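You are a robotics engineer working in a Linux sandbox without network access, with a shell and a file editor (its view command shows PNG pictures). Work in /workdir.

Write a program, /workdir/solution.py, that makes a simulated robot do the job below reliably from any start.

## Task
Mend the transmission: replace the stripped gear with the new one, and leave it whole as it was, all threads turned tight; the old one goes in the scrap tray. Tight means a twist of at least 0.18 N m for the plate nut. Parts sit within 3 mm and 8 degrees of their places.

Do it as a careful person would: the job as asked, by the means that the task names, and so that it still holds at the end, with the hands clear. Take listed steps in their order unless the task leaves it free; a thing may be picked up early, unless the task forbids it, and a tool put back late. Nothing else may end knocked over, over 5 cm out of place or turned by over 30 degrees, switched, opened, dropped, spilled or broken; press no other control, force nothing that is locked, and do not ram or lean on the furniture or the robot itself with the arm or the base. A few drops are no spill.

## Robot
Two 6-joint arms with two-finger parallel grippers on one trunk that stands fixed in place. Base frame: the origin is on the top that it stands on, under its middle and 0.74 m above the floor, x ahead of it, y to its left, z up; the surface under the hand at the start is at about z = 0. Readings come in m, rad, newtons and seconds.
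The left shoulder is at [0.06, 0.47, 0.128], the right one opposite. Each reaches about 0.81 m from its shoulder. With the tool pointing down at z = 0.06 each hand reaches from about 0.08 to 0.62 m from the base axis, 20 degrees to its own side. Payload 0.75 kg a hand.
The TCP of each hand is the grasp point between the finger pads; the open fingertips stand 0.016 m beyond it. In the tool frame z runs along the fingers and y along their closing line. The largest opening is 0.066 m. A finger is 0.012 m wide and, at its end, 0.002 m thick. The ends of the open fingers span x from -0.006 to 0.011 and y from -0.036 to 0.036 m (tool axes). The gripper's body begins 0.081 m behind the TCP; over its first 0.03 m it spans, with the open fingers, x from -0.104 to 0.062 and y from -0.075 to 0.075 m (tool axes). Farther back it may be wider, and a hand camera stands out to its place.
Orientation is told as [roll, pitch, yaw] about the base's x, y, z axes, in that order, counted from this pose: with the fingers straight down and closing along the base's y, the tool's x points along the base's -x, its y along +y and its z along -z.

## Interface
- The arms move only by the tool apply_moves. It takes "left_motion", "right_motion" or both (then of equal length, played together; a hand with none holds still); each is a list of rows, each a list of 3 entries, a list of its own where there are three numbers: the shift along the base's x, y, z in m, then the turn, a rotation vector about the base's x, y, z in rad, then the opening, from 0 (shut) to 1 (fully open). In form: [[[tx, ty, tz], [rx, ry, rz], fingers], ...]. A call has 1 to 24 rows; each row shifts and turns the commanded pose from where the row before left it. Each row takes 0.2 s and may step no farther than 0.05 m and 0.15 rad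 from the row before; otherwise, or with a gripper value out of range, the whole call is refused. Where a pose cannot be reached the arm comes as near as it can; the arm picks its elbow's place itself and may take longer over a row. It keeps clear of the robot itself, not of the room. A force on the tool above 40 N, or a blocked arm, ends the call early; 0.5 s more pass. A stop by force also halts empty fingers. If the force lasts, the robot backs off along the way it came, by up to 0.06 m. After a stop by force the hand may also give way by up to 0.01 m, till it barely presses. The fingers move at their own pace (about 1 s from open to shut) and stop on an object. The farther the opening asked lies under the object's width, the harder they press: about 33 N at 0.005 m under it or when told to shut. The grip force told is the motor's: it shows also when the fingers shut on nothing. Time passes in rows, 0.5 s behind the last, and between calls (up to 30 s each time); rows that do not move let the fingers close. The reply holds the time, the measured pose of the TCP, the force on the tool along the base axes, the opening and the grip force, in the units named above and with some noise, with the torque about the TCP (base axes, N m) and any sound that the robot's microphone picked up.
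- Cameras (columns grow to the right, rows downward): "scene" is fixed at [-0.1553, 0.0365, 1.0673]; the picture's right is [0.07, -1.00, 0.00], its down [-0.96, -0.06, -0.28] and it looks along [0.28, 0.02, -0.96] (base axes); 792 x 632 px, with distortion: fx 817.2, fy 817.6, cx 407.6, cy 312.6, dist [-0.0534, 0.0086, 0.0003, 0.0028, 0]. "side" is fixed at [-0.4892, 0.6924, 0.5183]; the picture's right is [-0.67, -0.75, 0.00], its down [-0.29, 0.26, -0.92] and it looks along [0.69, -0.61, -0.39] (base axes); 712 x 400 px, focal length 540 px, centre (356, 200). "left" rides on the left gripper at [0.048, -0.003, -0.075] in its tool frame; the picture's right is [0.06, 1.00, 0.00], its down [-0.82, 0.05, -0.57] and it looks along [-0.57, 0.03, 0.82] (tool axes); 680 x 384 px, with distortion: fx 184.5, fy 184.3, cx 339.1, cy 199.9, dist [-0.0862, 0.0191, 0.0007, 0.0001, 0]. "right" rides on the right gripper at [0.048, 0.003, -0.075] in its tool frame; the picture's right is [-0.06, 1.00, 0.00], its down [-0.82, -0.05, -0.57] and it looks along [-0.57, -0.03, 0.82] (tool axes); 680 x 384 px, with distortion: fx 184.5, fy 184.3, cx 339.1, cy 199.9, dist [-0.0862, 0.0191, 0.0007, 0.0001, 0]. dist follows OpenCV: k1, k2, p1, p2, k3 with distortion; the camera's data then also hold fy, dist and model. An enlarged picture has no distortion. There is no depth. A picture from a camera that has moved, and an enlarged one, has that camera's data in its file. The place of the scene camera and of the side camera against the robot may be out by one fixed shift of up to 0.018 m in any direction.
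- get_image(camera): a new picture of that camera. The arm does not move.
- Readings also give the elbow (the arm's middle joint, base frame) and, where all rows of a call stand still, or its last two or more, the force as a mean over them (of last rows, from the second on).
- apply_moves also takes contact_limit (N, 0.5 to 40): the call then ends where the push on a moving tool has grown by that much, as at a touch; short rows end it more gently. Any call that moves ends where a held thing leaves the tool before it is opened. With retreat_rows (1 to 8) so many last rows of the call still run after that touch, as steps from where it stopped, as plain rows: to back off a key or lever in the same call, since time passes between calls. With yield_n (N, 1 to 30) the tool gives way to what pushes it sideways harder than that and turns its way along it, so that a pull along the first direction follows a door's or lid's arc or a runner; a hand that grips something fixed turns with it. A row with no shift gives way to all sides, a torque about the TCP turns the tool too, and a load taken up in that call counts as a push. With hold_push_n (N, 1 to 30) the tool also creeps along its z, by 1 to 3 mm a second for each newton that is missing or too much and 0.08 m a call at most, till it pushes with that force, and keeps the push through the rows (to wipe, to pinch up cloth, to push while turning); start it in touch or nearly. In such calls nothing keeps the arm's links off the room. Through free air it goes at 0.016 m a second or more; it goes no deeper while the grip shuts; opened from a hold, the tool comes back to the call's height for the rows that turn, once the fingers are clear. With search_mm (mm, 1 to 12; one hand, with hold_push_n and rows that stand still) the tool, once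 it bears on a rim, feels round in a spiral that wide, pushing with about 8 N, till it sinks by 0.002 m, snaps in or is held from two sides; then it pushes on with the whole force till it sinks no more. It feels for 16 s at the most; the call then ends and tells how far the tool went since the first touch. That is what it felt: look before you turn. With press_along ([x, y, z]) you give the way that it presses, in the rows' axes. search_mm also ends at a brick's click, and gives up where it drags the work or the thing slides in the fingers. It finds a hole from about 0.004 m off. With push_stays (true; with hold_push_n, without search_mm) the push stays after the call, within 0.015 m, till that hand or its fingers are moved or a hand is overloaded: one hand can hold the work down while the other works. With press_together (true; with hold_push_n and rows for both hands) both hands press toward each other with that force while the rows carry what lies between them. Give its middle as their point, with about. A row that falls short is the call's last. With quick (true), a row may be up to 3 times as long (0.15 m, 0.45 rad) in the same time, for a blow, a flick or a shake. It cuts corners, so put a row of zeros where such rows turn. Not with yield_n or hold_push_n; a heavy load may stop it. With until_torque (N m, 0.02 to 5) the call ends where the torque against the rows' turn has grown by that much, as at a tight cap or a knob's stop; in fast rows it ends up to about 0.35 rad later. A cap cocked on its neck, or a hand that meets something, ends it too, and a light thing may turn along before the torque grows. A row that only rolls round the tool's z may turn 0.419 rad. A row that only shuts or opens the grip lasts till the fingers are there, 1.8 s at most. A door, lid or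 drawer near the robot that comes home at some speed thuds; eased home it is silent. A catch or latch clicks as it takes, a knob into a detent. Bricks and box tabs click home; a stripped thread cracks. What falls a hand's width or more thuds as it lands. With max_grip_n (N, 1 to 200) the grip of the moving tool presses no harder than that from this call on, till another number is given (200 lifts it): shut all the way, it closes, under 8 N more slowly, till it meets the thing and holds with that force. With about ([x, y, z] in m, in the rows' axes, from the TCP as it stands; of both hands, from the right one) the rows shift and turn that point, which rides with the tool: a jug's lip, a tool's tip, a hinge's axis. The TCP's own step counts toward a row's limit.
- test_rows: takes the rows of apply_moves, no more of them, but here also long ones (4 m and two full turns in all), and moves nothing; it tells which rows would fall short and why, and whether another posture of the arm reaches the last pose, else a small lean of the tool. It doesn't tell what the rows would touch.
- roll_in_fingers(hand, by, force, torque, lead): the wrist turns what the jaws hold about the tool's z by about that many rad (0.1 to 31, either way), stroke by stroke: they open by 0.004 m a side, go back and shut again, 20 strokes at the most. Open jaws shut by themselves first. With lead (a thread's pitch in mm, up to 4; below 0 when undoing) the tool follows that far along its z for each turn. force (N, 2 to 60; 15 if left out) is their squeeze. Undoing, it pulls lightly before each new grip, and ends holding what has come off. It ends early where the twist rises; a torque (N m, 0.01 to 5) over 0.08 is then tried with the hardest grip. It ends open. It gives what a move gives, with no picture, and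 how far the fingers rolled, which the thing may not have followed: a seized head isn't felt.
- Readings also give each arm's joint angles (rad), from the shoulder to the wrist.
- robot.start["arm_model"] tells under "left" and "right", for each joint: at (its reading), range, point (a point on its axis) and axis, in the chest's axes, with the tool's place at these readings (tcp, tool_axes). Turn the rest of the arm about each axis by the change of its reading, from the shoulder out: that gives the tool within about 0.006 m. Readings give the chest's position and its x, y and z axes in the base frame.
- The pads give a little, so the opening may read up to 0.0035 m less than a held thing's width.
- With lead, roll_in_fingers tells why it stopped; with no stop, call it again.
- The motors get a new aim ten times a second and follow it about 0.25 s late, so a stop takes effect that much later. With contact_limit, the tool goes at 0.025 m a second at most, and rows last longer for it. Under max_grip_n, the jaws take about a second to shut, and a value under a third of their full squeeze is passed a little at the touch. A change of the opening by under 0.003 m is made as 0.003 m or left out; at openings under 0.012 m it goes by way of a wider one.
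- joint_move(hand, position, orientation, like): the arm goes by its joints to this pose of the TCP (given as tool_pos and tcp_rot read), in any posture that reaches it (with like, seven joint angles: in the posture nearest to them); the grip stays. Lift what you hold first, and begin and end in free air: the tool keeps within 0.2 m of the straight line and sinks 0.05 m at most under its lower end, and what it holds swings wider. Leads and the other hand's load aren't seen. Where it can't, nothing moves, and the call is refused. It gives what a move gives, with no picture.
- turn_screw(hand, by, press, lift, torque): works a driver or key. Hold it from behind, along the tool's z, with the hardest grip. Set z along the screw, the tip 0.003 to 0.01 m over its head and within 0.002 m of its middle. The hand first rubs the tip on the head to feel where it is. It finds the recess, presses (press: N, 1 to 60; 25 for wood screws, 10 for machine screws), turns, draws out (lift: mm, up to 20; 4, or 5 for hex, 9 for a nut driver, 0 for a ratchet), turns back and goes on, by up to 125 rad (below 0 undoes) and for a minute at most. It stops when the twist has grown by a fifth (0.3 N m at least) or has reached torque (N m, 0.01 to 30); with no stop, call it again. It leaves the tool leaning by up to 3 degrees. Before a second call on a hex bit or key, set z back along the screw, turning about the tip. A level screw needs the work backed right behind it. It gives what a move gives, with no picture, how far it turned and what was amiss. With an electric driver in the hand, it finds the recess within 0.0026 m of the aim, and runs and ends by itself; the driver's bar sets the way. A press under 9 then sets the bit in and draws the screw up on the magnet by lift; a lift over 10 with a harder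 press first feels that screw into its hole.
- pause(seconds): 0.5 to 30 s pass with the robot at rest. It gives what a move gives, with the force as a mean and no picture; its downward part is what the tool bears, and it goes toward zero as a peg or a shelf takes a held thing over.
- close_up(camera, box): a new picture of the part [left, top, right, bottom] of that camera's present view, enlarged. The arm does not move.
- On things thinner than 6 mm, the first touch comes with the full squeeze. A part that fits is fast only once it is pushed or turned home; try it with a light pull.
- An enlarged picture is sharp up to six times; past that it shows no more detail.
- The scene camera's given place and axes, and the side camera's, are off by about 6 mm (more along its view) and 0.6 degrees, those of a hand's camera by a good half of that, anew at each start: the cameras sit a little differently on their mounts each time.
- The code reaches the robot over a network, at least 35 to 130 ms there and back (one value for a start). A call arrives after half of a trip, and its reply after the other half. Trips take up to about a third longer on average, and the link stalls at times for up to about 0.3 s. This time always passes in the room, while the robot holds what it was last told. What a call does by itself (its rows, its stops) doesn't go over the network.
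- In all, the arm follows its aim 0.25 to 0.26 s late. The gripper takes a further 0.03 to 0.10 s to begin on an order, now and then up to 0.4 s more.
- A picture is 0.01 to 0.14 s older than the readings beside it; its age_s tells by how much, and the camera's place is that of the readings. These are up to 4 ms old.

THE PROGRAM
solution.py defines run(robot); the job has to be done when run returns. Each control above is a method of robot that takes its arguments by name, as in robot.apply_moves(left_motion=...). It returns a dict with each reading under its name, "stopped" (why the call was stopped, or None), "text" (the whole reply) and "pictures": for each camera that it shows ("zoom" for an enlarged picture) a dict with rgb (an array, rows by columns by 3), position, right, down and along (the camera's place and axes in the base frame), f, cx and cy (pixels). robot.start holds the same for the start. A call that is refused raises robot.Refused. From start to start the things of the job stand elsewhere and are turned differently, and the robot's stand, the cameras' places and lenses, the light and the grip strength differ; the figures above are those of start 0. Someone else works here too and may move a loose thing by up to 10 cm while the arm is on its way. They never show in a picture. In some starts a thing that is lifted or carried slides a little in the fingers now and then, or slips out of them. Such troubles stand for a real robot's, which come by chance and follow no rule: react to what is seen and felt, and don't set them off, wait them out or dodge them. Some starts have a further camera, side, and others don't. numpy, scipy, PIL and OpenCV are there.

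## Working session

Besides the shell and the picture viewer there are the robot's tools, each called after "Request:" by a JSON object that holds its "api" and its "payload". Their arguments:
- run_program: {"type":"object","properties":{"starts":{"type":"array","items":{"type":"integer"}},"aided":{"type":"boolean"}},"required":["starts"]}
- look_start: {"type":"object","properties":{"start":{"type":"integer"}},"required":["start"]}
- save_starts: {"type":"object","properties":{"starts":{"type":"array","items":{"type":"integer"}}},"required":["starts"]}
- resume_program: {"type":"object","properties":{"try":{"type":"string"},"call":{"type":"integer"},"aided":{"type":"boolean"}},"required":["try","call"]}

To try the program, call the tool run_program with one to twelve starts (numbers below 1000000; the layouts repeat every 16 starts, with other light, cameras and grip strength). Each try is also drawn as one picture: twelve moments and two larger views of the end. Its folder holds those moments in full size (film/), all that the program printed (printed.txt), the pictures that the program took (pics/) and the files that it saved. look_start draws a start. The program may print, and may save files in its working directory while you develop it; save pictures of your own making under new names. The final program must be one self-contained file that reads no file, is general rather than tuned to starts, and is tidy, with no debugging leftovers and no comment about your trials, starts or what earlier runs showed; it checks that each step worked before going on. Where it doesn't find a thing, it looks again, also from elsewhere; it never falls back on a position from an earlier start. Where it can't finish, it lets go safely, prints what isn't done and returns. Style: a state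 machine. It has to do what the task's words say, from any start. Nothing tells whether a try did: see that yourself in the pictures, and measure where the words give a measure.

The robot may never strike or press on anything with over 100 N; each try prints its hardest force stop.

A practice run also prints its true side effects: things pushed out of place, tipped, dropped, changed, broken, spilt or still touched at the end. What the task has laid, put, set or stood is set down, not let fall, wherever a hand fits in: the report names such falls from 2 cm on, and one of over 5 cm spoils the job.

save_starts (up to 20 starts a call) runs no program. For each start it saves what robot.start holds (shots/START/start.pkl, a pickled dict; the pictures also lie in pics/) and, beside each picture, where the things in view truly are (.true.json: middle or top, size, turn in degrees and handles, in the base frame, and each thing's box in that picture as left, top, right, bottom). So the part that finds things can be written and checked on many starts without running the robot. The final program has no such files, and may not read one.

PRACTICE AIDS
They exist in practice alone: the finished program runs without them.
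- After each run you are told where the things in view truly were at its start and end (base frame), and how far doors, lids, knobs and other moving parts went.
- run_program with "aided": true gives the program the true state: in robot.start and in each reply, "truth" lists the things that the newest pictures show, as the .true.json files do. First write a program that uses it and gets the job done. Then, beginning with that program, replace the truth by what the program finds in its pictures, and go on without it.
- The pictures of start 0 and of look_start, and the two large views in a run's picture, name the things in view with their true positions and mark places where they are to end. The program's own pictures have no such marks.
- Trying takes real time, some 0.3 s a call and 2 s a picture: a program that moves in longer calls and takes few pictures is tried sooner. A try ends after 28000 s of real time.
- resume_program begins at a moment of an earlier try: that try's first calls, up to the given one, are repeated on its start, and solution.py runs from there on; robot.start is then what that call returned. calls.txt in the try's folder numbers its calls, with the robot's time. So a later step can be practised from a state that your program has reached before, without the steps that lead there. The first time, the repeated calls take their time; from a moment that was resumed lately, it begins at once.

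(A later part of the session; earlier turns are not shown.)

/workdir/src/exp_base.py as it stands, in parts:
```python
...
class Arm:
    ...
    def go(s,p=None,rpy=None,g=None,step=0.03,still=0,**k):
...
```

Request:
{"api": "run_program", "payload": {"starts": [5]}}

```text
start 5: the program ran to its end; ended at 35 s after 48 calls; force stops 0; side effects: none; picture: runs/003_start5/film.png
truly, at the start (base frame, m): new gear middle [0.008, 0.297, 0.006], turned -91.0 degrees; brass pinion middle [0.14, 0.074, 0.094], turned -90.0 degrees; output gear middle [0.14, 0.036, 0.09], turned -90.0 degrees; bearing plate middle [0.14, 0.06, 0.112], turned -90.0 degrees; output pulley middle [0.14, 0.036, 0.126], turned -90.0 degrees; plate nut middle [0.14, 0.146, 0.127], turned -90.0 degrees; plate nut middle [0.14, -0.026, 0.127], turned -90.0 degrees; shaft keeper middle [0.14, 0.036, 0.144], turned -90.0 degrees; stripped gear middle [0.14, 0.074, 0.076], turned -90.0 degrees; scrap tray top [0.225, -0.22, 0.004], turned -90.0 degrees; leaflet middle [0.299, 0.317, 0.133], turned -89.0 degrees; scrap tray middle [0.225, -0.22, 0.013], turned -90.0 degrees; cordless driver trigger middle [0.496, 0.187, 0.028], slid to -0.0 (shut 0.0, open 0.007); cordless driver middle [0.533, 0.188, 0.028], turned 90.0 degrees; pine blank middle [0.4, -0.24, 0.01], turned 91.0 degrees; drill battery pack middle [0.61, 0.165, 0.039], turned 90.0 degrees
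truly, at the end (base frame, m): new gear middle [0.008, 0.297, 0.006], turned -91.0 degrees; brass pinion middle [0.14, 0.074, 0.094], turned -90.0 degrees; output gear middle [0.14, 0.036, 0.09], turned -90.0 degrees; bearing plate middle [0.14, 0.06, 0.112], turned -90.0 degrees; output pulley middle [0.14, 0.036, 0.126], turned -90.0 degrees; plate nut middle [0.14, 0.146, 0.127], turned -90.0 degrees; plate nut middle [0.14, -0.026, 0.127], turned -90.0 degrees; shaft keeper middle [0.14, 0.036, 0.144], turned -90.0 degrees; stripped gear middle [0.14, 0.074, 0.076], turned -90.0 degrees; scrap tray top [0.225, -0.22, 0.004], turned -90.0 degrees; scrap tray middle [0.225, -0.22, 0.013], turned -90.0 degrees; pine blank middle [0.4, -0.24, 0.01], turned 91.0 degrees; pine blank middle [0.4, -0.35, 0.01], turned 83.0 degrees; leaflet middle [0.299, 0.317, 0.133], turned -89.0 degrees; wood screw middle [0.57, -0.21, 0.076], turned to 0.0 degrees (shut 0.0, open 3240.0)
truly, parts that move: cordless driver trigger slides from 0 (shut) to 7 (open) mm: -0 at the start, -0 to -0 on the way, -0 at the end; wood screw turns from 0 (shut) to 3240 (open) degrees: 0 at the start, 0 to 0 on the way, 0 at the end
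02] F [-0.3, -1.5, -0.1] M [-0.12, -0.02, 0.01] w 0.066 0.1 None [] real 0.6
go [0.143  0.039  0.1825] t 23.9 [0.1413, 0.0388, 0.1781] [0.011, -0.005, 0.002] F [0.4, -6.0, -0.3] M [-0.04, 0.03, -0.01] w 0.066 0.0 None [] real 0.6
go [0.143 0.039 0.183] t 24.7 [0.1413, 0.0388, 0.178] [0.011, -0.005, 0.002] F [0.5, -4.7, 1.4] M [-0.06, 0.04, 0.0] w 0.066 0.0 None [] real 0.5
go [0.143  0.039  0.1825] t 25.5 [0.1413, 0.0389, 0.178] [0.011, -0.005, 0.002] F [0.7, -3.0, 0.1] M [-0.09, -0.03, 0.02] w 0.066 0.0 None [] real 0.6
go [0.143 0.039 0.182] t 26.2 [0.1411, 0.0389, 0.1781] [0.011, -0.005, 0.002] F [-0.9, -1.4, 0.5] M [-0.08, 0.05, 0.04] w 0.066 0.1 None [] real 0.6
go [0.143  0.039  0.1815] t 27.0 [0.1411, 0.0389, 0.1781] [0.011, -0.005, 0.002] F [-0.1, -2.0, -0.2] M [-0.05, 0.06, 0.02] w 0.066 0.0 None [] real 0.7
go [0.143 0.039 0.181] t 27.9 [0.1412, 0.0395, 0.1774] [0.013, -0.005, 0.002] F [1.5, -5.5, 1.1] M [0.12, 0.03, 0.04] w 0.066 0.1 None [] real 1.1
go [0.143  0.039  0.1805] t 28.7 [0.1412, 0.0395, 0.1774] [0.013, -0.005, 0.002] F [0.0, -3.4, 2.3] M [0.17, 0.05, -0.01] w 0.066 0.0 None [] real 0.5
go [0.143 0.039 0.18 ] t 29.5 [0.1412, 0.0395, 0.1774] [0.013, -0.005, 0.002] F [1.2, -3.7, 0.7] M [0.18, 0.1, 0.03] w 0.066 0.0 None [] real 0.6
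go [0.143 0.039 0.18 ] t 31.1 [0.1409, 0.0395, 0.1773] [0.013, -0.003, 0.002] F [-0.3, -3.0, 1.6] M [0.12, -0.04, 0.06] w 0.0 25.8 None [] real 0.9
zoom left [170, 40, 510, 232] 0.9
go [0.143 0.039 0.18 ] t 32.7 [0.1409, 0.0397, 0.1764] [0.013, -0.005, 0.002] F [-0.3, 1.9, -1.3] M [-0.18, 0.01, 0.02] w 0.066 0.1 None [] real 1.1
go [0.14  0.036 0.3  ] t 34.3 [0.1414, 0.0359, 0.2991] [0.002, -0.007, 0.005] F [-1.0, 7.6, -6.1] M [-0.11, 0.07, -0.05] w 0.066 0.1 None [] real 1.8
left hand would fall short: row 1 (row 1: the arm would meet the robot's body; short by 0.036 m and 0.0 rad; no clear posture reaches the last pose from here)
every row is in reach
left hand would fall short: row 1 (row 1: the arm is stretched; short by 0.232 m and 0.0 rad; no clear posture reaches the last pose from here)
right hand would fall short: row 1 (row 1: the arm would meet the other arm; short by 0.244 m and 0.0 rad; no clear posture reaches the last pose from here)
right hand would fall short: row 1 (row 1: the arm would meet the other arm; short by 0.23 m and 0.0 rad; no clear posture reaches the last pose from here)
zoom scene [235, 126, 343, 212] 1.2
zoom scene [280, 151, 398, 245] 1.0
zoom scene [328, 178, 455, 279] 1.1
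```

```bash
cd /workdir; cat runs/003*/printed.txt; ls runs/003*/pics
```

```text
/workdir/runs/003_start5
go [ 0.2  -0.25  0.3 ] t 2.0 [0.2006, -0.2484, 0.305] [-0.01, 0.004, 0.005] F [2.1, 3.8, 3.4] M [0.09, -0.1, -0.02] w 0.066 0.1 None [] real 1.1
time_s: 2.0
left_tool_pos: [0.3051, 0.1787, 0.3006]
left_tcp_rot: [0.01, 0.009, -0.002]
left_contact_force: [0.8, -1.5, -0.1]
left_moment: [-0.04, 0.06, -0.04]
left_width: 0.066
left_finger_force: 0.0
left_joint angles: [0.871, 0.12, 0.0, 1.176, 0.0, 1.861, 0.869]
left_elbow: [0.121, 0.3969, 0.419]
right_tool_pos: [0.2006, -0.2484, 0.305]
right_tcp_rot: [-0.01, 0.004, 0.005]
right_contact_force: [2.1, 3.8, 3.4]
right_moment: [0.09, -0.1, -0.02]
right_width: 0.066
right_finger_force: 0.1
right_joint angles: [1.007, -0.283, 0.0, 1.611, -0.002, 1.824, 1.0]
right_elbow: [0.046, -0.492, 0.4329]
right joints allow a turn about the tool's z of: [1.92, -4.014]
chest position: [-0.0001, -0.0, 0.128]
chest axes: [[1.0, 0.0, 0.0], [0.0, 1.0, 0.0], [0.0, 0.0, 1.0]]
go [0.14 0.06 0.3 ] t 4.0 [0.1407, 0.06, 0.2996] [0.0, -0.003, -0.003] F [-2.2, 7.2, -5.1] M [-0.14, 0.0, -0.02] w 0.066 0.0 None [] real 1.5
go [0.14 0.06 0.3 ] t 5.3 [0.1409, 0.0597, 0.2999] [0.0, -0.003, -0.002] F [-1.0, 7.0, -3.8] M [-0.16, 0.01, -0.03] w 0.066 0.1 None [] real 0.9
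img 1.3685433864593506
go [0.14  0.036 0.22 ] t 6.6 [0.1405, 0.0369, 0.2248] [-0.007, -0.005, 0.002] F [-0.3, -0.2, 2.5] M [0.18, 0.08, 0.01] w 0.066 0.0 None [] real 0.9
go [0.14  0.036 0.22 ] t 8.0 [0.1407, 0.0365, 0.2229] [-0.003, -0.006, 0.004] F [-0.2, 1.5, 1.6] M [-0.03, 0.1, -0.01] w 0.066 0.1 None [] real 1.0
img 0.9198563098907471
go [0.14  0.036 0.18 ] t 9.1 [0.1396, 0.036, 0.1831] [0.0, -0.007, 0.002] F [-0.6, -0.7, 1.9] M [0.18, 0.07, -0.01] w 0.066 0.1 None [] real 0.8
go [0.14  0.036 0.18 ] t 10.4 [0.1395, 0.0367, 0.1811] [0.004, -0.007, 0.002] F [0.1, -1.7, 2.7] M [0.13, 0.1, 0.0] w 0.066 0.0 None [] real 0.9
img 1.4163098335266113
taken
zoom left [170, 40, 510, 232] 0.8
zoom left [280, 100, 393, 164] 0.7
go [0.1405 0.036  0.18  ] t 11.4 [0.1395, 0.0367, 0.1809] [0.004, -0.007, 0.002] F [1.2, -0.9, 1.9] M [0.15, 0.07, 0.02] w 0.066 0.2 None [] real 0.7
go [0.141 0.036 0.18 ] t 12.2 [0.1395, 0.0368, 0.1808] [0.004, -0.007, 0.002] F [0.1, 0.2, 0.9] M [0.13, 0.06, 0.0] w 0.066 0.0 None [] real 0.4
go [0.1415 0.036  0.18  ] t 13.0 [0.1395, 0.0368, 0.1807] [0.004, -0.007, 0.002] F [0.5, 0.6, 0.6] M [0.1, 0.08, 0.0] w 0.066 0.0 None [] real 0.5
go [0.142 0.036 0.18 ] t 13.8 [0.1396, 0.0368, 0.1806] [0.004, -0.007, 0.002] F [-0.5, 0.3, 1.6] M [0.02, 0.01, 0.02] w 0.066 0.1 None [] real 0.5
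go [0.1425 0.036  0.18  ] t 14.5 [0.1396, 0.0368, 0.1805] [0.004, -0.007, 0.002] F [-0.8, -0.1, 0.8] M [0.03, 0.03, -0.01] w 0.066 0.0 None [] real 0.7
go [0.143 0.036 0.18 ] t 15.3 [0.1412, 0.0371, 0.1805] [0.004, -0.007, 0.002] F [-0.8, -0.1, 0.6] M [0.05, 0.06, 0.02] w 0.066 0.0 None [] real 0.7
go [0.143  0.0365 0.18  ] t 16.1 [0.1412, 0.0373, 0.1803] [0.005, -0.007, 0.002] F [0.8, -3.8, 2.4] M [0.11, 0.06, 0.02] w 0.066 0.2 None [] real 0.4
go [0.143 0.037 0.18 ] t 16.8 [0.1412, 0.0374, 0.1801] [0.005, -0.007, 0.002] F [0.4, -2.5, 1.5] M [0.09, 0.07, 0.0] w 0.066 0.1 None [] real 1.1
go [0.143  0.0375 0.18  ] t 17.6 [0.1412, 0.0374, 0.18] [0.005, -0.007, 0.002] F [0.4, -3.5, 1.0] M [0.12, 0.08, 0.01] w 0.066 0.2 None [] real 0.5
go [0.143 0.038 0.18 ] t 18.4 [0.1411, 0.0379, 0.179] [0.009, -0.005, 0.002] F [1.3, -5.2, 2.1] M [0.15, 0.04, -0.01] w 0.066 0.3 None [] real 0.6
go [0.143  0.0385 0.18  ] t 19.1 [0.1412, 0.0384, 0.1782] [0.009, -0.005, 0.002] F [0.5, -4.4, 2.2] M [0.16, 0.07, 0.01] w 0.066 0.0 None [] real 0.5
go [0.143 0.039 0.18 ] t 19.9 [0.1412, 0.0384, 0.1781] [0.009, -0.005, 0.002] F [-0.5, -5.0, 1.8] M [0.12, 0.04, -0.02] w 0.066 0.1 None [] real 0.4
go [0.143  0.039  0.1805] t 20.7 [0.1412, 0.0385, 0.1781] [0.009, -0.005, 0.002] F [-0.2, -3.1, 1.2] M [0.01, 0.02, 0.04] w 0.066 0.2 None [] real 0.5
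go [0.143 0.039 0.181] t 21.6 [0.1412, 0.0386, 0.1781] [0.011, -0.005, 0.002] F [-0.2, -2.5, 0.7] M [0.0, 0.04, 0.0] w 0.066 0.1 None [] real 0.5
go [0.143  0.039  0.1815] t 22.4 [0.1413, 0.0386, 0.178] [0.011, -0.005, 0.002] F [0.7, -3.2, 0.9] M [0.04, 0.04, 0.0] w 0.066 0.1 None [] real 1.1
go [0.143 0.039 0.182] t 23.1 [0.1413, 0.0387, 0.178] [0.011, -0.005, 0.002] F [-0.3, -1.5, -0.1] M [-0.12, -0.02, 0.01] w 0.066 0.1 None [] real 0.6
go [0.143  0.039  0.1825] t 23.9 [0.1413, 0.0388, 0.1781] [0.011, -0.005, 0.002] F [0.4, -6.0, -0.3] M [-0.04, 0.03, -0.01] w 0.066 0.0 None [] real 0.6
go [0.143 0.039 0.183] t 24.7 [0.1413, 0.0388, 0.178] [0.011, -0.005, 0.002] F [0.5, -4.7, 1.4] M [-0.06, 0.04, 0.0] w 0.066 0.0 None [] real 0.5
go [0.143  0.039  0.1825] t 25.5 [0.1413, 0.0389, 0.178] [0.011, -0.005, 0.002] F [0.7, -3.0, 0.1] M [-0.09, -0.03, 0.02] w 0.066 0.0 None [] real 0.6
go [0.143 0.039 0.182] t 26.2 [0.1411, 0.0389, 0.1781] [0.011, -0.005, 0.002] F [-0.9, -1.4, 0.5] M [-0.08, 0.05, 0.04] w 0.066 0.1 None [] real 0.6
go [0.143  0.039  0.1815] t 27.0 [0.1411, 0.0389, 0.1781] [0.011, -0.005, 0.002] F [-0.1, -2.0, -0.2] M [-0.05, 0.06, 0.02] w 0.066 0.0 None [] real 0.7
go [0.143 0.039 0.181] t 27.9 [0.1412, 0.0395, 0.1774] [0.013, -0.005, 0.002] F [1.5, -5.5, 1.1] M [0.12, 0.03, 0.04] w 0.066 0.1 None [] real 1.1
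go [0.143  0.039  0.1805] t 28.7 [0.1412, 0.0395, 0.1774] [0.013, -0.005, 0.002] F [0.0, -3.4, 2.3] M [0.17, 0.05, -0.01] w 0.066 0.0 None [] real 0.5
go [0.143 0.039 0.18 ] t 29.5 [0.1412, 0.0395, 0.1774] [0.013, -0.005, 0.002] F [1.2, -3.7, 0.7] M [0.18, 0.1, 0.03] w 0.066 0.0 None [] real 0.6
go [0.143 0.039 0.18 ] t 31.1 [0.1409, 0.0395, 0.1773] [0.013, -0.003, 0.002] F [-0.3, -3.0, 1.6] M [0.12, -0.04, 0.06] w 0.0 25.8 None [] real 0.9
zoom left [170, 40, 510, 232] 0.9
go [0.143 0.039 0.18 ] t 32.7 [0.1409, 0.0397, 0.1764] [0.013, -0.005, 0.002] F [-0.3, 1.9, -1.3] M [-0.18, 0.01, 0.02] w 0.066 0.1 None [] real 1.1
go [0.14  0.036 0.3  ] t 34.3 [0.1414, 0.0359, 0.2991] [0.002, -0.007, 0.005] F [-1.0, 7.6, -6.1] M [-0.11, 0.07, -0.05] w 0.066 0.1 None [] real 1.8
left hand would fall short: row 1 (row 1: the arm would meet the robot's body; short by 0.036 m and 0.0 rad; no clear posture reaches the last pose from here)
every row is in reach
left hand would fall short: row 1 (row 1: the arm is stretched; short by 0.232 m and 0.0 rad; no clear posture reaches the last pose from here)
right hand would fall short: row 1 (row 1: the arm would meet the other arm; short by 0.244 m and 0.0 rad; no clear posture reaches the last pose from here)
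right hand would fall short: row 1 (row 1: the arm would meet the other arm; short by 0.23 m and 0.0 rad; no clear posture reaches the last pose from here)
zoom scene [235, 126, 343, 212] 1.2
zoom scene [280, 151, 398, 245] 1.0
zoom scene [328, 178, 455, 279] 1.1
000_left.json
000_left.png
000_right.json
000_right.png
000_scene.json
000_scene.png
000_side.json
000_side.png
005_left.json
005_left.png
008_left.json
008_left.png
012_left.json
012_left.png
013_zoom.json
013_zoom.png
014_zoom.json
014_zoom.png
043_zoom.json
043_zoom.png
052_zoom.json
052_zoom.png
053_zoom.json
053_zoom.png
054_zoom.json
054_zoom.png
```

```bash
cd /workdir; cat > src/sheet.py <<'E'
import sys
from PIL import Image, ImageDraw
def sheet(files,out,cols=2,w=None,label=True):
    ims=[Image.open(f).convert('RGB') for f in files]
    if w: ims=[i.resize((w,int(i.height*w/i.width)),Image.LANCZOS) for i in ims]
    W=max(i.width for i in ims);rows=[ims[i:i+cols] for i in range(0,len(ims),cols)]
    H=[max(i.height for i in r) for r in rows]
    S=Image.new('RGB',(W*cols,sum(H)));y=0;k=0
    for r,h in zip(rows,H):
        for j,i in enumerate(r):
            S.paste(i,(j*W,y))
            if label: ImageDraw.Draw(S).text((j*W+3,y+2),files[k].split('/')[-1][:-4],fill=(255,255,0))
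            k+=1
        y+=h
    S.save(out)
if __name__=='__main__':
    sheet(sys.argv[4:],sys.argv[1],int(sys.argv[2]),int(sys.argv[3]) or None)
E
P=runs/003_start5/pics; python3 src/sheet.py pics/a.png 2 0 $P/005_left.png $P/008_left.png $P/012_left.png $P/013_zoom.png $P/014_zoom.png $P/043_zoom.png; python3 src/sheet.py pics/b.png 3 600 $P/05[234]_zoom.png; cat $P/012_left.json $P/013_zoom.json $P/014_zoom.json
```

```text
{"position": [0.0912, 0.0331, 0.2552], "right": [-0.0617, 0.9981, 0.0026], "down": [0.8129, 0.0488, 0.5804], "along": [0.5791, 0.0379, -0.8144], "f": 184.5, "cx": 339.1, "cy": 199.9, "fy": 184.3, "dist": [-0.0862, 0.0191, 0.0007, 0.0001, 0], "model": "radial", "age_s": 0.035}{"position": [0.0912, 0.0331, 0.2552], "right": [-0.0617, 0.9981, 0.0026], "down": [0.8129, 0.0488, 0.5804], "along": [0.5791, 0.0379, -0.8144], "f": 333.2, "cx": 338.2, "cy": 321.7, "age_s": 0.038}{"position": [0.0912, 0.0331, 0.2552], "right": [-0.0617, 0.9981, 0.0026], "down": [0.8129, 0.0488, 0.5804], "along": [0.5791, 0.0379, -0.8144], "f": 1051.4, "cx": 355.5, "cy": 590.5, "age_s": 0.041}
```

View /workdir/pics/a.png

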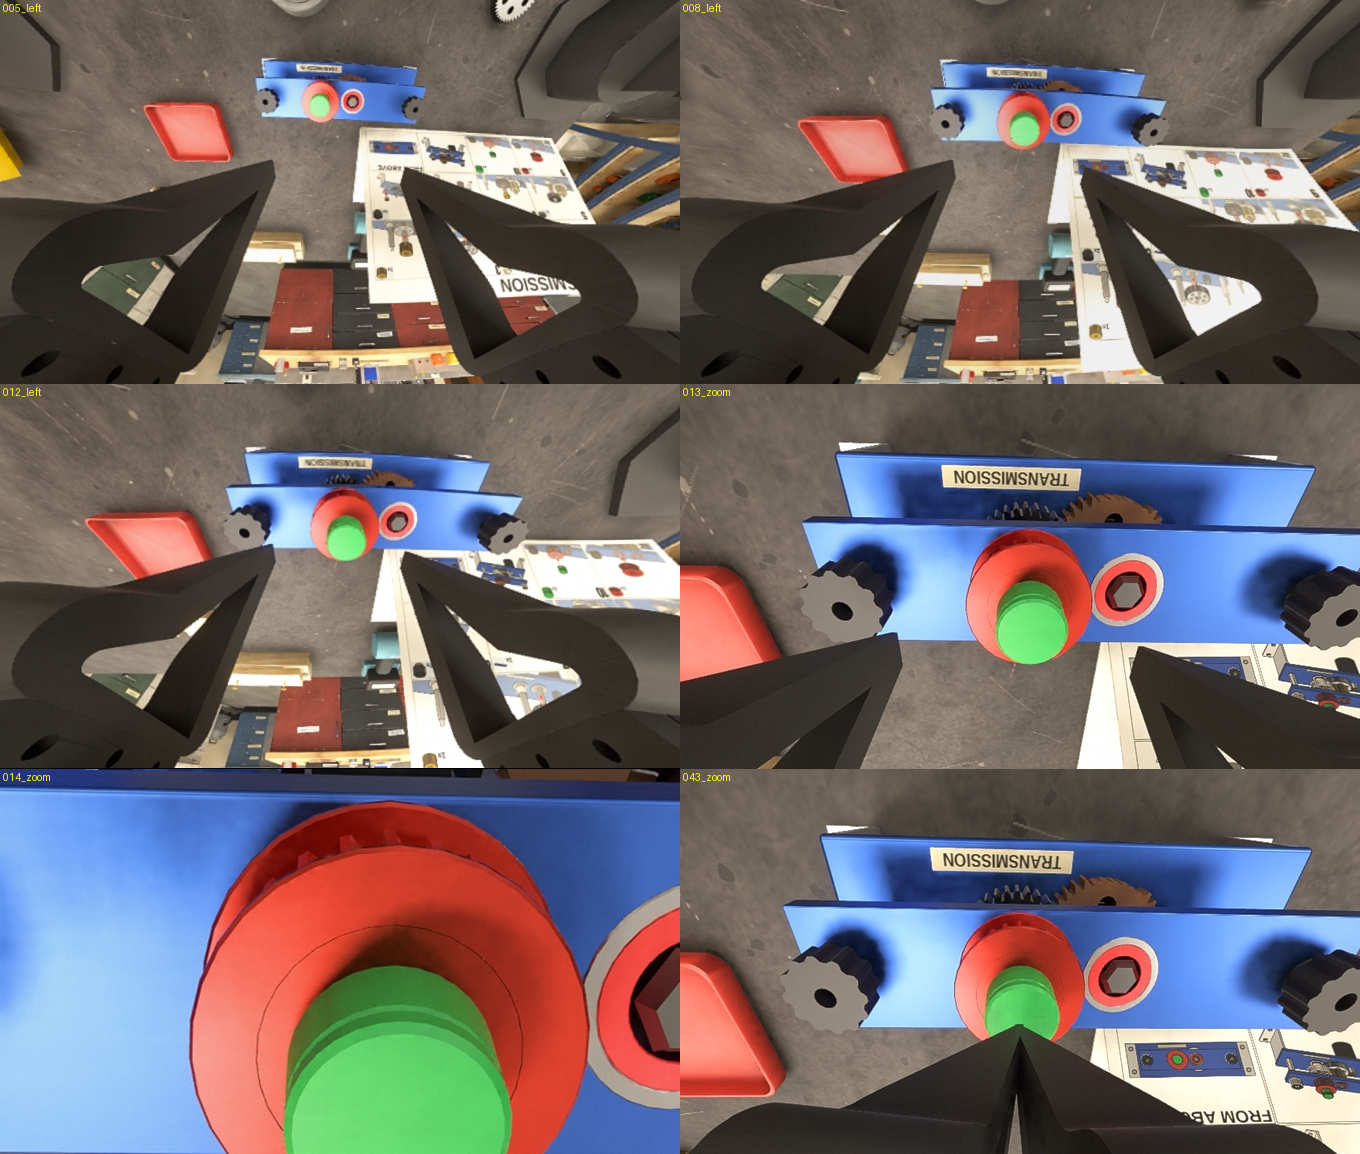

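View /workdir/pics/b.png

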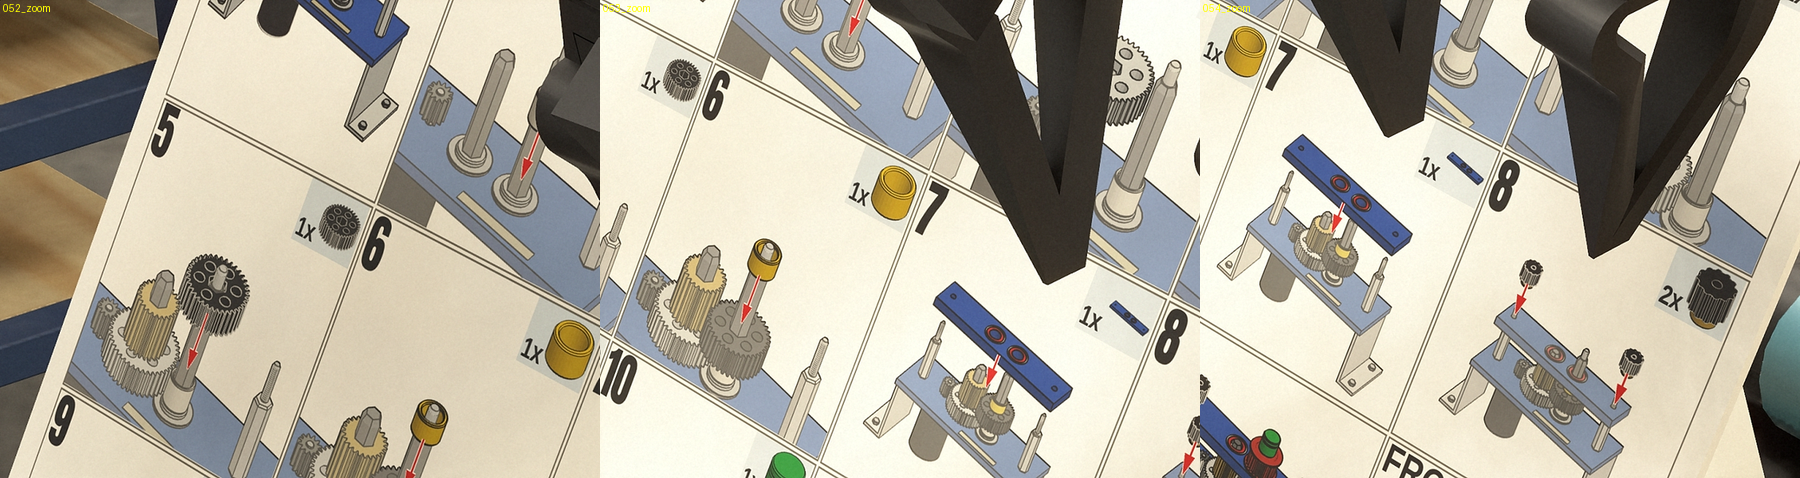

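```bash
cd /workdir; cat src/exp_base.py - > solution.py <<'E'
def run(robot):
    rng=np.random.default_rng(1)
    L=Arm(robot,'left');Rr=Arm(robot,'right')
    data=[]
    def shot(A):
        o=A.o
        z=robot.close_up(camera=A.side,box=[120,0,560,248])['pictures']['zoom']
        data.append(dict(side=A.side,cmd=(A.p.copy(),A.R.copy()),o={k:v for k,v in o.items() if k!='pictures'},pic=z))
    for A,B,sg in ((L,Rr,1),(Rr,L,-1)):
        B.go([0.15,-sg*0.28,0.32],[0,0,0])
        for i in range(22):
            p=np.array([0.14,0.05 if sg>0 else 0.0,0.23])+rng.uniform(-1,1,3)*[0.035,0.06 if sg>0 else 0.04,0.035]
            rpy=rng.uniform(-1,1,3)*[0.12,0.12,0.6]
            if i<2: A.go([0.14,0.03,0.3])
            A.go(p,rpy,still=3);shot(A)
        A.go([0.14,0.036,0.21],[0,0,0],still=3);shot(A)
        for d in ([.02,0,0],[-.02,0,0],[0,.02,0],[0,-.02,0],[0,0,.02],[0,0,-.02]):
            A.go(np.array([0.14,0.036,0.21])+d);A.go([0.14,0.036,0.21],still=3);shot(A)
        for d in ([.1,0,0],[-.1,0,0],[0,.1,0],[0,-.1,0],[0,0,.1],[0,0,-.1]):
            A.go(rpy=d);A.go(rpy=[0,0,0],still=3);shot(A)
        for g in (1,0.66,0.33,0):
            A.go(g=g,still=2)
            z=robot.close_up(camera=A.side,box=[250,120,430,222])['pictures']['zoom']
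            data.append(dict(side=A.side,finger=g,o={k:v for k,v in A.o.items() if k!='pictures'},pic=z))
        A.go([0.14,0.036,0.3],g=1)
    Rr.go([0.15,-0.28,0.32],[0,0,0])
    pickle.dump(data,open('data.pkl','wb'))
E
```

```text
(no output)
```

Request:
{"api": "run_program", "payload": {"starts": [0,9]}}

```text
start 0: the program ran to its end; ended at 179 s after 189 calls; force stops 0; side effects: none; picture: runs/004_start0/film.png
truly, at the start (base frame, m): new gear middle [-0.012, 0.256, 0.006], turned -105.0 degrees; brass pinion middle [0.14, 0.074, 0.094], turned -90.0 degrees; output gear middle [0.14, 0.036, 0.09], turned -90.0 degrees; bearing plate middle [0.14, 0.06, 0.112], turned -90.0 degrees; output pulley middle [0.14, 0.036, 0.126], turned -90.0 degrees; plate nut middle [0.14, 0.146, 0.127], turned -90.0 degrees; plate nut middle [0.14, -0.026, 0.127], turned -90.0 degrees; shaft keeper middle [0.14, 0.036, 0.144], turned -90.0 degrees; stripped gear middle [0.14, 0.074, 0.076], turned -90.0 degrees; scrap tray top [0.225, -0.22, 0.004], turned -90.0 degrees; leaflet middle [0.307, 0.302, 0.133], turned -91.0 degrees; scrap tray middle [0.225, -0.22, 0.013], turned -90.0 degrees; pine blank middle [0.4, -0.24, 0.01], turned 91.0 degrees; wood screw middle [0.57, -0.09, 0.076], turned to 0.0 degrees (shut 0.0, open 3240.0); cordless driver middle [0.533, 0.188, 0.028], turned 90.0 degrees; pine blank middle [0.4, -0.35, 0.01], turned 83.0 degrees
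truly, at the end (base frame, m): new gear middle [-0.012, 0.256, 0.006], turned -105.0 degrees; brass pinion middle [0.14, 0.074, 0.094], turned -90.0 degrees; output gear middle [0.14, 0.036, 0.09], turned -90.0 degrees; bearing plate middle [0.14, 0.06, 0.112], turned -90.0 degrees; output pulley middle [0.14, 0.036, 0.126], turned -90.0 degrees; plate nut middle [0.14, 0.146, 0.127], turned -90.0 degrees; plate nut middle [0.14, -0.026, 0.127], turned -90.0 degrees; shaft keeper middle [0.14, 0.036, 0.144], turned -90.0 degrees; stripped gear middle [0.14, 0.074, 0.076], turned -90.0 degrees; scrap tray top [0.225, -0.22, 0.004], turned -90.0 degrees; leaflet middle [0.307, 0.302, 0.133], turned -91.0 degrees; scrap tray middle [0.225, -0.22, 0.013], turned -90.0 degrees; pine blank middle [0.4, -0.35, 0.01], turned 83.0 degrees; pine blank middle [0.4, -0.24, 0.01], turned 91.0 degrees
truly, parts that move: wood screw turns from 0 (shut) to 3240 (open) degrees: 0 at the start, 0 to 0 on the way, 0 at the end; cordless driver trigger slides from 0 (shut) to 7 (open) mm: -0 at the start, -0 to -0 on the way, -0 at the end
 [0.005, -0.005, 0.0] F [-0.3, -8.6, -3.5] M [0.19, -0.01, 0.03] w 0.066 0.0 None [] real 1.1
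go [0.14  0.036 0.21 ] t 158.2 [0.1423, 0.0021, 0.2111] [-0.093, -0.005, 0.002] F [-1.0, -9.2, -2.0] M [0.16, 0.01, 0.03] w 0.066 0.1 None [] real 0.6
go [0.14  0.036 0.21 ] t 159.6 [0.1408, 0.0049, 0.2027] [-0.015, -0.003, 0.002] F [1.4, 10.4, 2.6] M [-0.19, -0.01, -0.04] w 0.066 0.0 None [] real 0.9
go [0.14  0.036 0.21 ] t 160.6 [0.142, 0.0028, 0.2107] [-0.001, 0.091, -0.004] F [-2.6, -6.0, -3.1] M [0.13, -0.05, -0.02] w 0.066 0.1 None [] real 0.7
go [0.14  0.036 0.21 ] t 162.0 [0.1417, 0.0051, 0.2042] [-0.012, 0.0, 0.002] F [1.8, 9.8, 3.0] M [-0.15, 0.08, 0.03] w 0.066 0.0 None [] real 0.9
go [0.14  0.036 0.21 ] t 163.0 [0.1412, 0.0052, 0.2019] [-0.017, -0.101, 0.005] F [1.6, 9.9, 1.7] M [-0.16, 0.06, 0.03] w 0.066 0.2 None [] real 0.6
go [0.14  0.036 0.21 ] t 164.4 [0.1409, 0.0042, 0.2061] [-0.005, -0.011, 0.0] F [-1.1, -3.7, -3.5] M [0.16, -0.08, 0.01] w 0.066 0.2 None [] real 0.9
go [0.14  0.036 0.21 ] t 165.3 [0.1411, 0.0041, 0.2068] [-0.005, -0.003, 0.096] F [-0.5, -2.1, -2.4] M [0.11, -0.11, -0.03] w 0.066 0.0 None [] real 0.5
go [0.14  0.036 0.21 ] t 166.7 [0.1412, 0.0041, 0.207] [-0.005, -0.005, 0.004] F [-0.1, -2.0, -1.3] M [0.11, 0.02, 0.05] w 0.066 0.1 None [] real 1.0
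go [0.14  0.036 0.21 ] t 167.6 [0.1414, 0.004, 0.2071] [-0.005, -0.007, -0.094] F [0.0, -0.5, -1.4] M [0.1, 0.06, 0.0] w 0.066 0.2 None [] real 0.5
go [0.14  0.036 0.21 ] t 169.0 [0.1414, 0.0039, 0.2071] [-0.005, -0.005, -0.003] F [2.0, 6.7, 2.2] M [-0.06, 0.08, 0.0] w 0.066 0.0 None [] real 0.9
go [0.14  0.036 0.21 ] t 170.3 [0.1414, 0.0039, 0.2071] [-0.005, -0.005, -0.003] F [0.3, 6.7, 2.1] M [-0.04, 0.08, 0.0] w 0.066 0.1 None [] real 0.8
go [0.14  0.036 0.21 ] t 171.8 [0.1414, 0.0037, 0.2071] [-0.005, -0.005, -0.003] F [0.8, 6.2, 1.8] M [-0.03, 0.04, 0.04] w 0.044 0.1 None [] real 0.9
go [0.14  0.036 0.21 ] t 173.3 [0.1414, 0.0037, 0.2072] [-0.005, -0.007, -0.003] F [-0.3, 2.0, -0.8] M [0.07, 0.08, 0.04] w 0.022 0.0 None [] real 0.9
go [0.14  0.036 0.21 ] t 174.8 [0.1414, 0.0036, 0.2074] [-0.005, -0.007, -0.003] F [0.6, -1.0, -0.6] M [0.05, 0.04, -0.04] w 0.0 26.1 None [] real 0.9
go [0.14  0.036 0.3  ] t 176.1 [0.1402, 0.0031, 0.2997] [0.009, -0.007, -0.002] F [-0.2, -4.2, -1.9] M [0.05, -0.04, -0.04] w 0.0656 0.1 None [] real 1.0
go [ 0.15 -0.28  0.32] t 179.0 [0.1526, -0.3119, 0.3261] [0.014, -0.01, -0.003] F [1.0, 2.2, 2.0] M [0.13, -0.13, -0.06] w 0.0656 0.0 None [] real 1.9

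start 9: the program ran to its end; ended at 171 s after 189 calls; force stops 0; side effects: none; picture: runs/004_start9/film.png
truly, at the start (base frame, m): lower sleeve middle [0.14, 0.036, 0.077], turned -90.0 degrees; new gear middle [0.009, 0.259, 0.006], turned 140.0 degrees; brass pinion middle [0.14, 0.074, 0.094], turned -90.0 degrees; output gear middle [0.14, 0.036, 0.09], turned -90.0 degrees; gear spacer middle [0.14, 0.036, 0.102], turned -90.0 degrees; bearing plate middle [0.14, 0.06, 0.112], turned -90.0 degrees; output pulley middle [0.14, 0.036, 0.126], turned -90.0 degrees; plate nut middle [0.14, 0.146, 0.127], turned -90.0 degrees; plate nut middle [0.14, -0.026, 0.127], turned -90.0 degrees; shaft keeper middle [0.14, 0.036, 0.144], turned -90.0 degrees; stripped gear middle [0.14, 0.074, 0.076], turned -90.0 degrees; scrap tray top [0.225, -0.22, 0.004], turned -90.0 degrees; scrap tray middle [0.225, -0.22, 0.013], turned -90.0 degrees; leaflet middle [0.293, 0.345, 0.133], turned -89.0 degrees; pine blank middle [0.4, -0.24, 0.01], turned 91.0 degrees; cordless driver middle [0.533, 0.188, 0.028], turned 90.0 degrees
truly, at the end (base frame, m): lower sleeve middle [0.14, 0.036, 0.077], turned -90.0 degrees; new gear middle [0.009, 0.259, 0.006], turned 140.0 degrees; brass pinion middle [0.14, 0.074, 0.094], turned -90.0 degrees; output gear middle [0.14, 0.036, 0.09], turned -90.0 degrees; gear spacer middle [0.14, 0.036, 0.102], turned -90.0 degrees; bearing plate middle [0.14, 0.06, 0.112], turned -90.0 degrees; output pulley middle [0.14, 0.036, 0.126], turned -90.0 degrees; plate nut middle [0.14, 0.146, 0.127], turned -90.0 degrees; plate nut middle [0.14, -0.026, 0.127], turned -90.0 degrees; shaft keeper middle [0.14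, 0.036, 0.144], turned -90.0 degrees; stripped gear middle [0.14, 0.074, 0.076], turned -90.0 degrees; scrap tray top [0.225, -0.22, 0.004], turned -90.0 degrees; leaflet middle [0.293, 0.345, 0.133], turned -89.0 degrees; scrap tray middle [0.225, -0.22, 0.013], turned -90.0 degrees; pine blank middle [0.4, -0.35, 0.01], turned 83.0 degrees; pine blank middle [0.4, -0.24, 0.01], turned 91.0 degrees
truly, parts that move: driver chuck turns from 0 (shut) to 360 (open) degrees: 0 at the start, 0 to 0 on the way, 0 at the end; cordless driver trigger slides from 0 (shut) to 7 (open) mm: -0 at the start, -0 to -0 on the way, -0 at the end
02] F [-1.1, -9.0, -2.9] M [0.21, 0.0, 0.04] w 0.0659 0.0 None [] real 1.0
go [0.14  0.036 0.21 ] t 151.1 [0.1424, 0.0007, 0.2108] [-0.096, -0.004, 0.003] F [-1.4, -9.6, -4.0] M [0.15, 0.01, 0.01] w 0.0659 0.1 None [] real 0.5
go [0.14  0.036 0.21 ] t 152.4 [0.1411, 0.0036, 0.2023] [-0.015, -0.007, 0.005] F [1.3, 11.0, 3.3] M [-0.14, -0.04, 0.0] w 0.0659 0.0 None [] real 0.7
go [0.14  0.036 0.21 ] t 153.2 [0.1422, 0.002, 0.2069] [-0.005, 0.085, -0.007] F [-1.5, -4.8, -4.1] M [0.16, -0.08, -0.02] w 0.0659 0.1 None [] real 0.5
go [0.14  0.036 0.21 ] t 154.6 [0.1417, 0.0044, 0.206] [-0.009, -0.004, 0.002] F [1.2, 3.7, 0.5] M [0.08, 0.02, 0.04] w 0.0659 0.2 None [] real 0.8
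go [0.14  0.036 0.21 ] t 155.4 [0.1405, 0.0048, 0.2032] [-0.018, -0.099, 0.005] F [1.1, 11.8, 3.9] M [-0.2, 0.06, -0.03] w 0.0659 0.0 None [] real 0.5
go [0.14  0.036 0.21 ] t 156.7 [0.1427, 0.0024, 0.2046] [-0.012, -0.012, -0.002] F [-1.4, -3.4, -4.3] M [0.15, -0.08, 0.01] w 0.0659 0.1 None [] real 0.8
go [0.14  0.036 0.21 ] t 157.6 [0.1411, 0.0027, 0.2051] [-0.01, -0.001, 0.098] F [-0.1, -0.3, -1.3] M [0.03, -0.04, 0.02] w 0.0659 0.1 None [] real 0.6
go [0.14  0.036 0.21 ] t 159.0 [0.1412, 0.0027, 0.2053] [-0.011, -0.002, 0.011] F [0.2, 1.4, -1.1] M [-0.05, 0.03, 0.01] w 0.0659 0.1 None [] real 1.0
go [0.14  0.036 0.21 ] t 159.8 [0.1412, 0.0027, 0.2054] [-0.009, -0.004, -0.091] F [-0.1, 2.8, -0.6] M [-0.03, 0.02, -0.02] w 0.0659 0.0 None [] real 0.5
go [0.14  0.036 0.21 ] t 161.1 [0.1412, 0.0027, 0.2056] [-0.009, -0.003, -0.002] F [1.1, 2.5, -0.1] M [-0.06, 0.05, 0.02] w 0.0659 0.1 None [] real 0.9
go [0.14  0.036 0.21 ] t 162.3 [0.1412, 0.0026, 0.2058] [-0.009, -0.003, -0.002] F [0.5, 2.4, -0.5] M [-0.08, 0.02, -0.02] w 0.0659 0.1 None [] real 0.6
go [0.14  0.036 0.21 ] t 163.9 [0.1413, 0.0027, 0.206] [-0.007, -0.003, -0.002] F [0.2, 1.8, -0.5] M [-0.07, 0.04, -0.04] w 0.0441 0.0 None [] real 0.8
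go [0.14  0.036 0.21 ] t 165.5 [0.1413, 0.0027, 0.2062] [-0.007, -0.003, -0.002] F [0.0, 2.2, 0.0] M [-0.03, 0.01, -0.02] w 0.022 0.1 None [] real 0.9
go [0.14  0.036 0.21 ] t 167.2 [0.1414, 0.0028, 0.2063] [-0.005, -0.004, -0.002] F [0.5, 5.3, 1.5] M [-0.19, 0.04, 0.02] w 0.0 25.9 None [] real 1.0
go [0.14  0.036 0.3  ] t 168.3 [0.1418, 0.0036, 0.2953] [-0.005, -0.007, 0.002] F [-0.8, -3.6, -2.1] M [0.1, -0.06, -0.02] w 0.0655 0.1 None [] real 0.8
go [ 0.15 -0.28  0.32] t 171.2 [0.1532, -0.3104, 0.3228] [0.017, -0.012, 0.0] F [1.4, 3.0, 3.2] M [0.17, -0.17, -0.01] w 0.0655 0.0 None [] real 1.9
```

```bash
cd /workdir; ls runs/004*/; df -h . | tail -1; P=runs/004_start0/pics; python3 src/sheet.py pics/a.png 3 520 $(ls $P/*zoom.png | sed -n '1,6p;36,42p;45,46p')
```

```text
runs/004_start0/:
calls.txt
data.pkl
film
film.png
pics
printed.txt
solution.py

runs/004_start9/:
calls.txt
data.pkl
film
film.png
pics
printed.txt
solution.py
/dev/vda        252G  1.7G   80G   3% /
```

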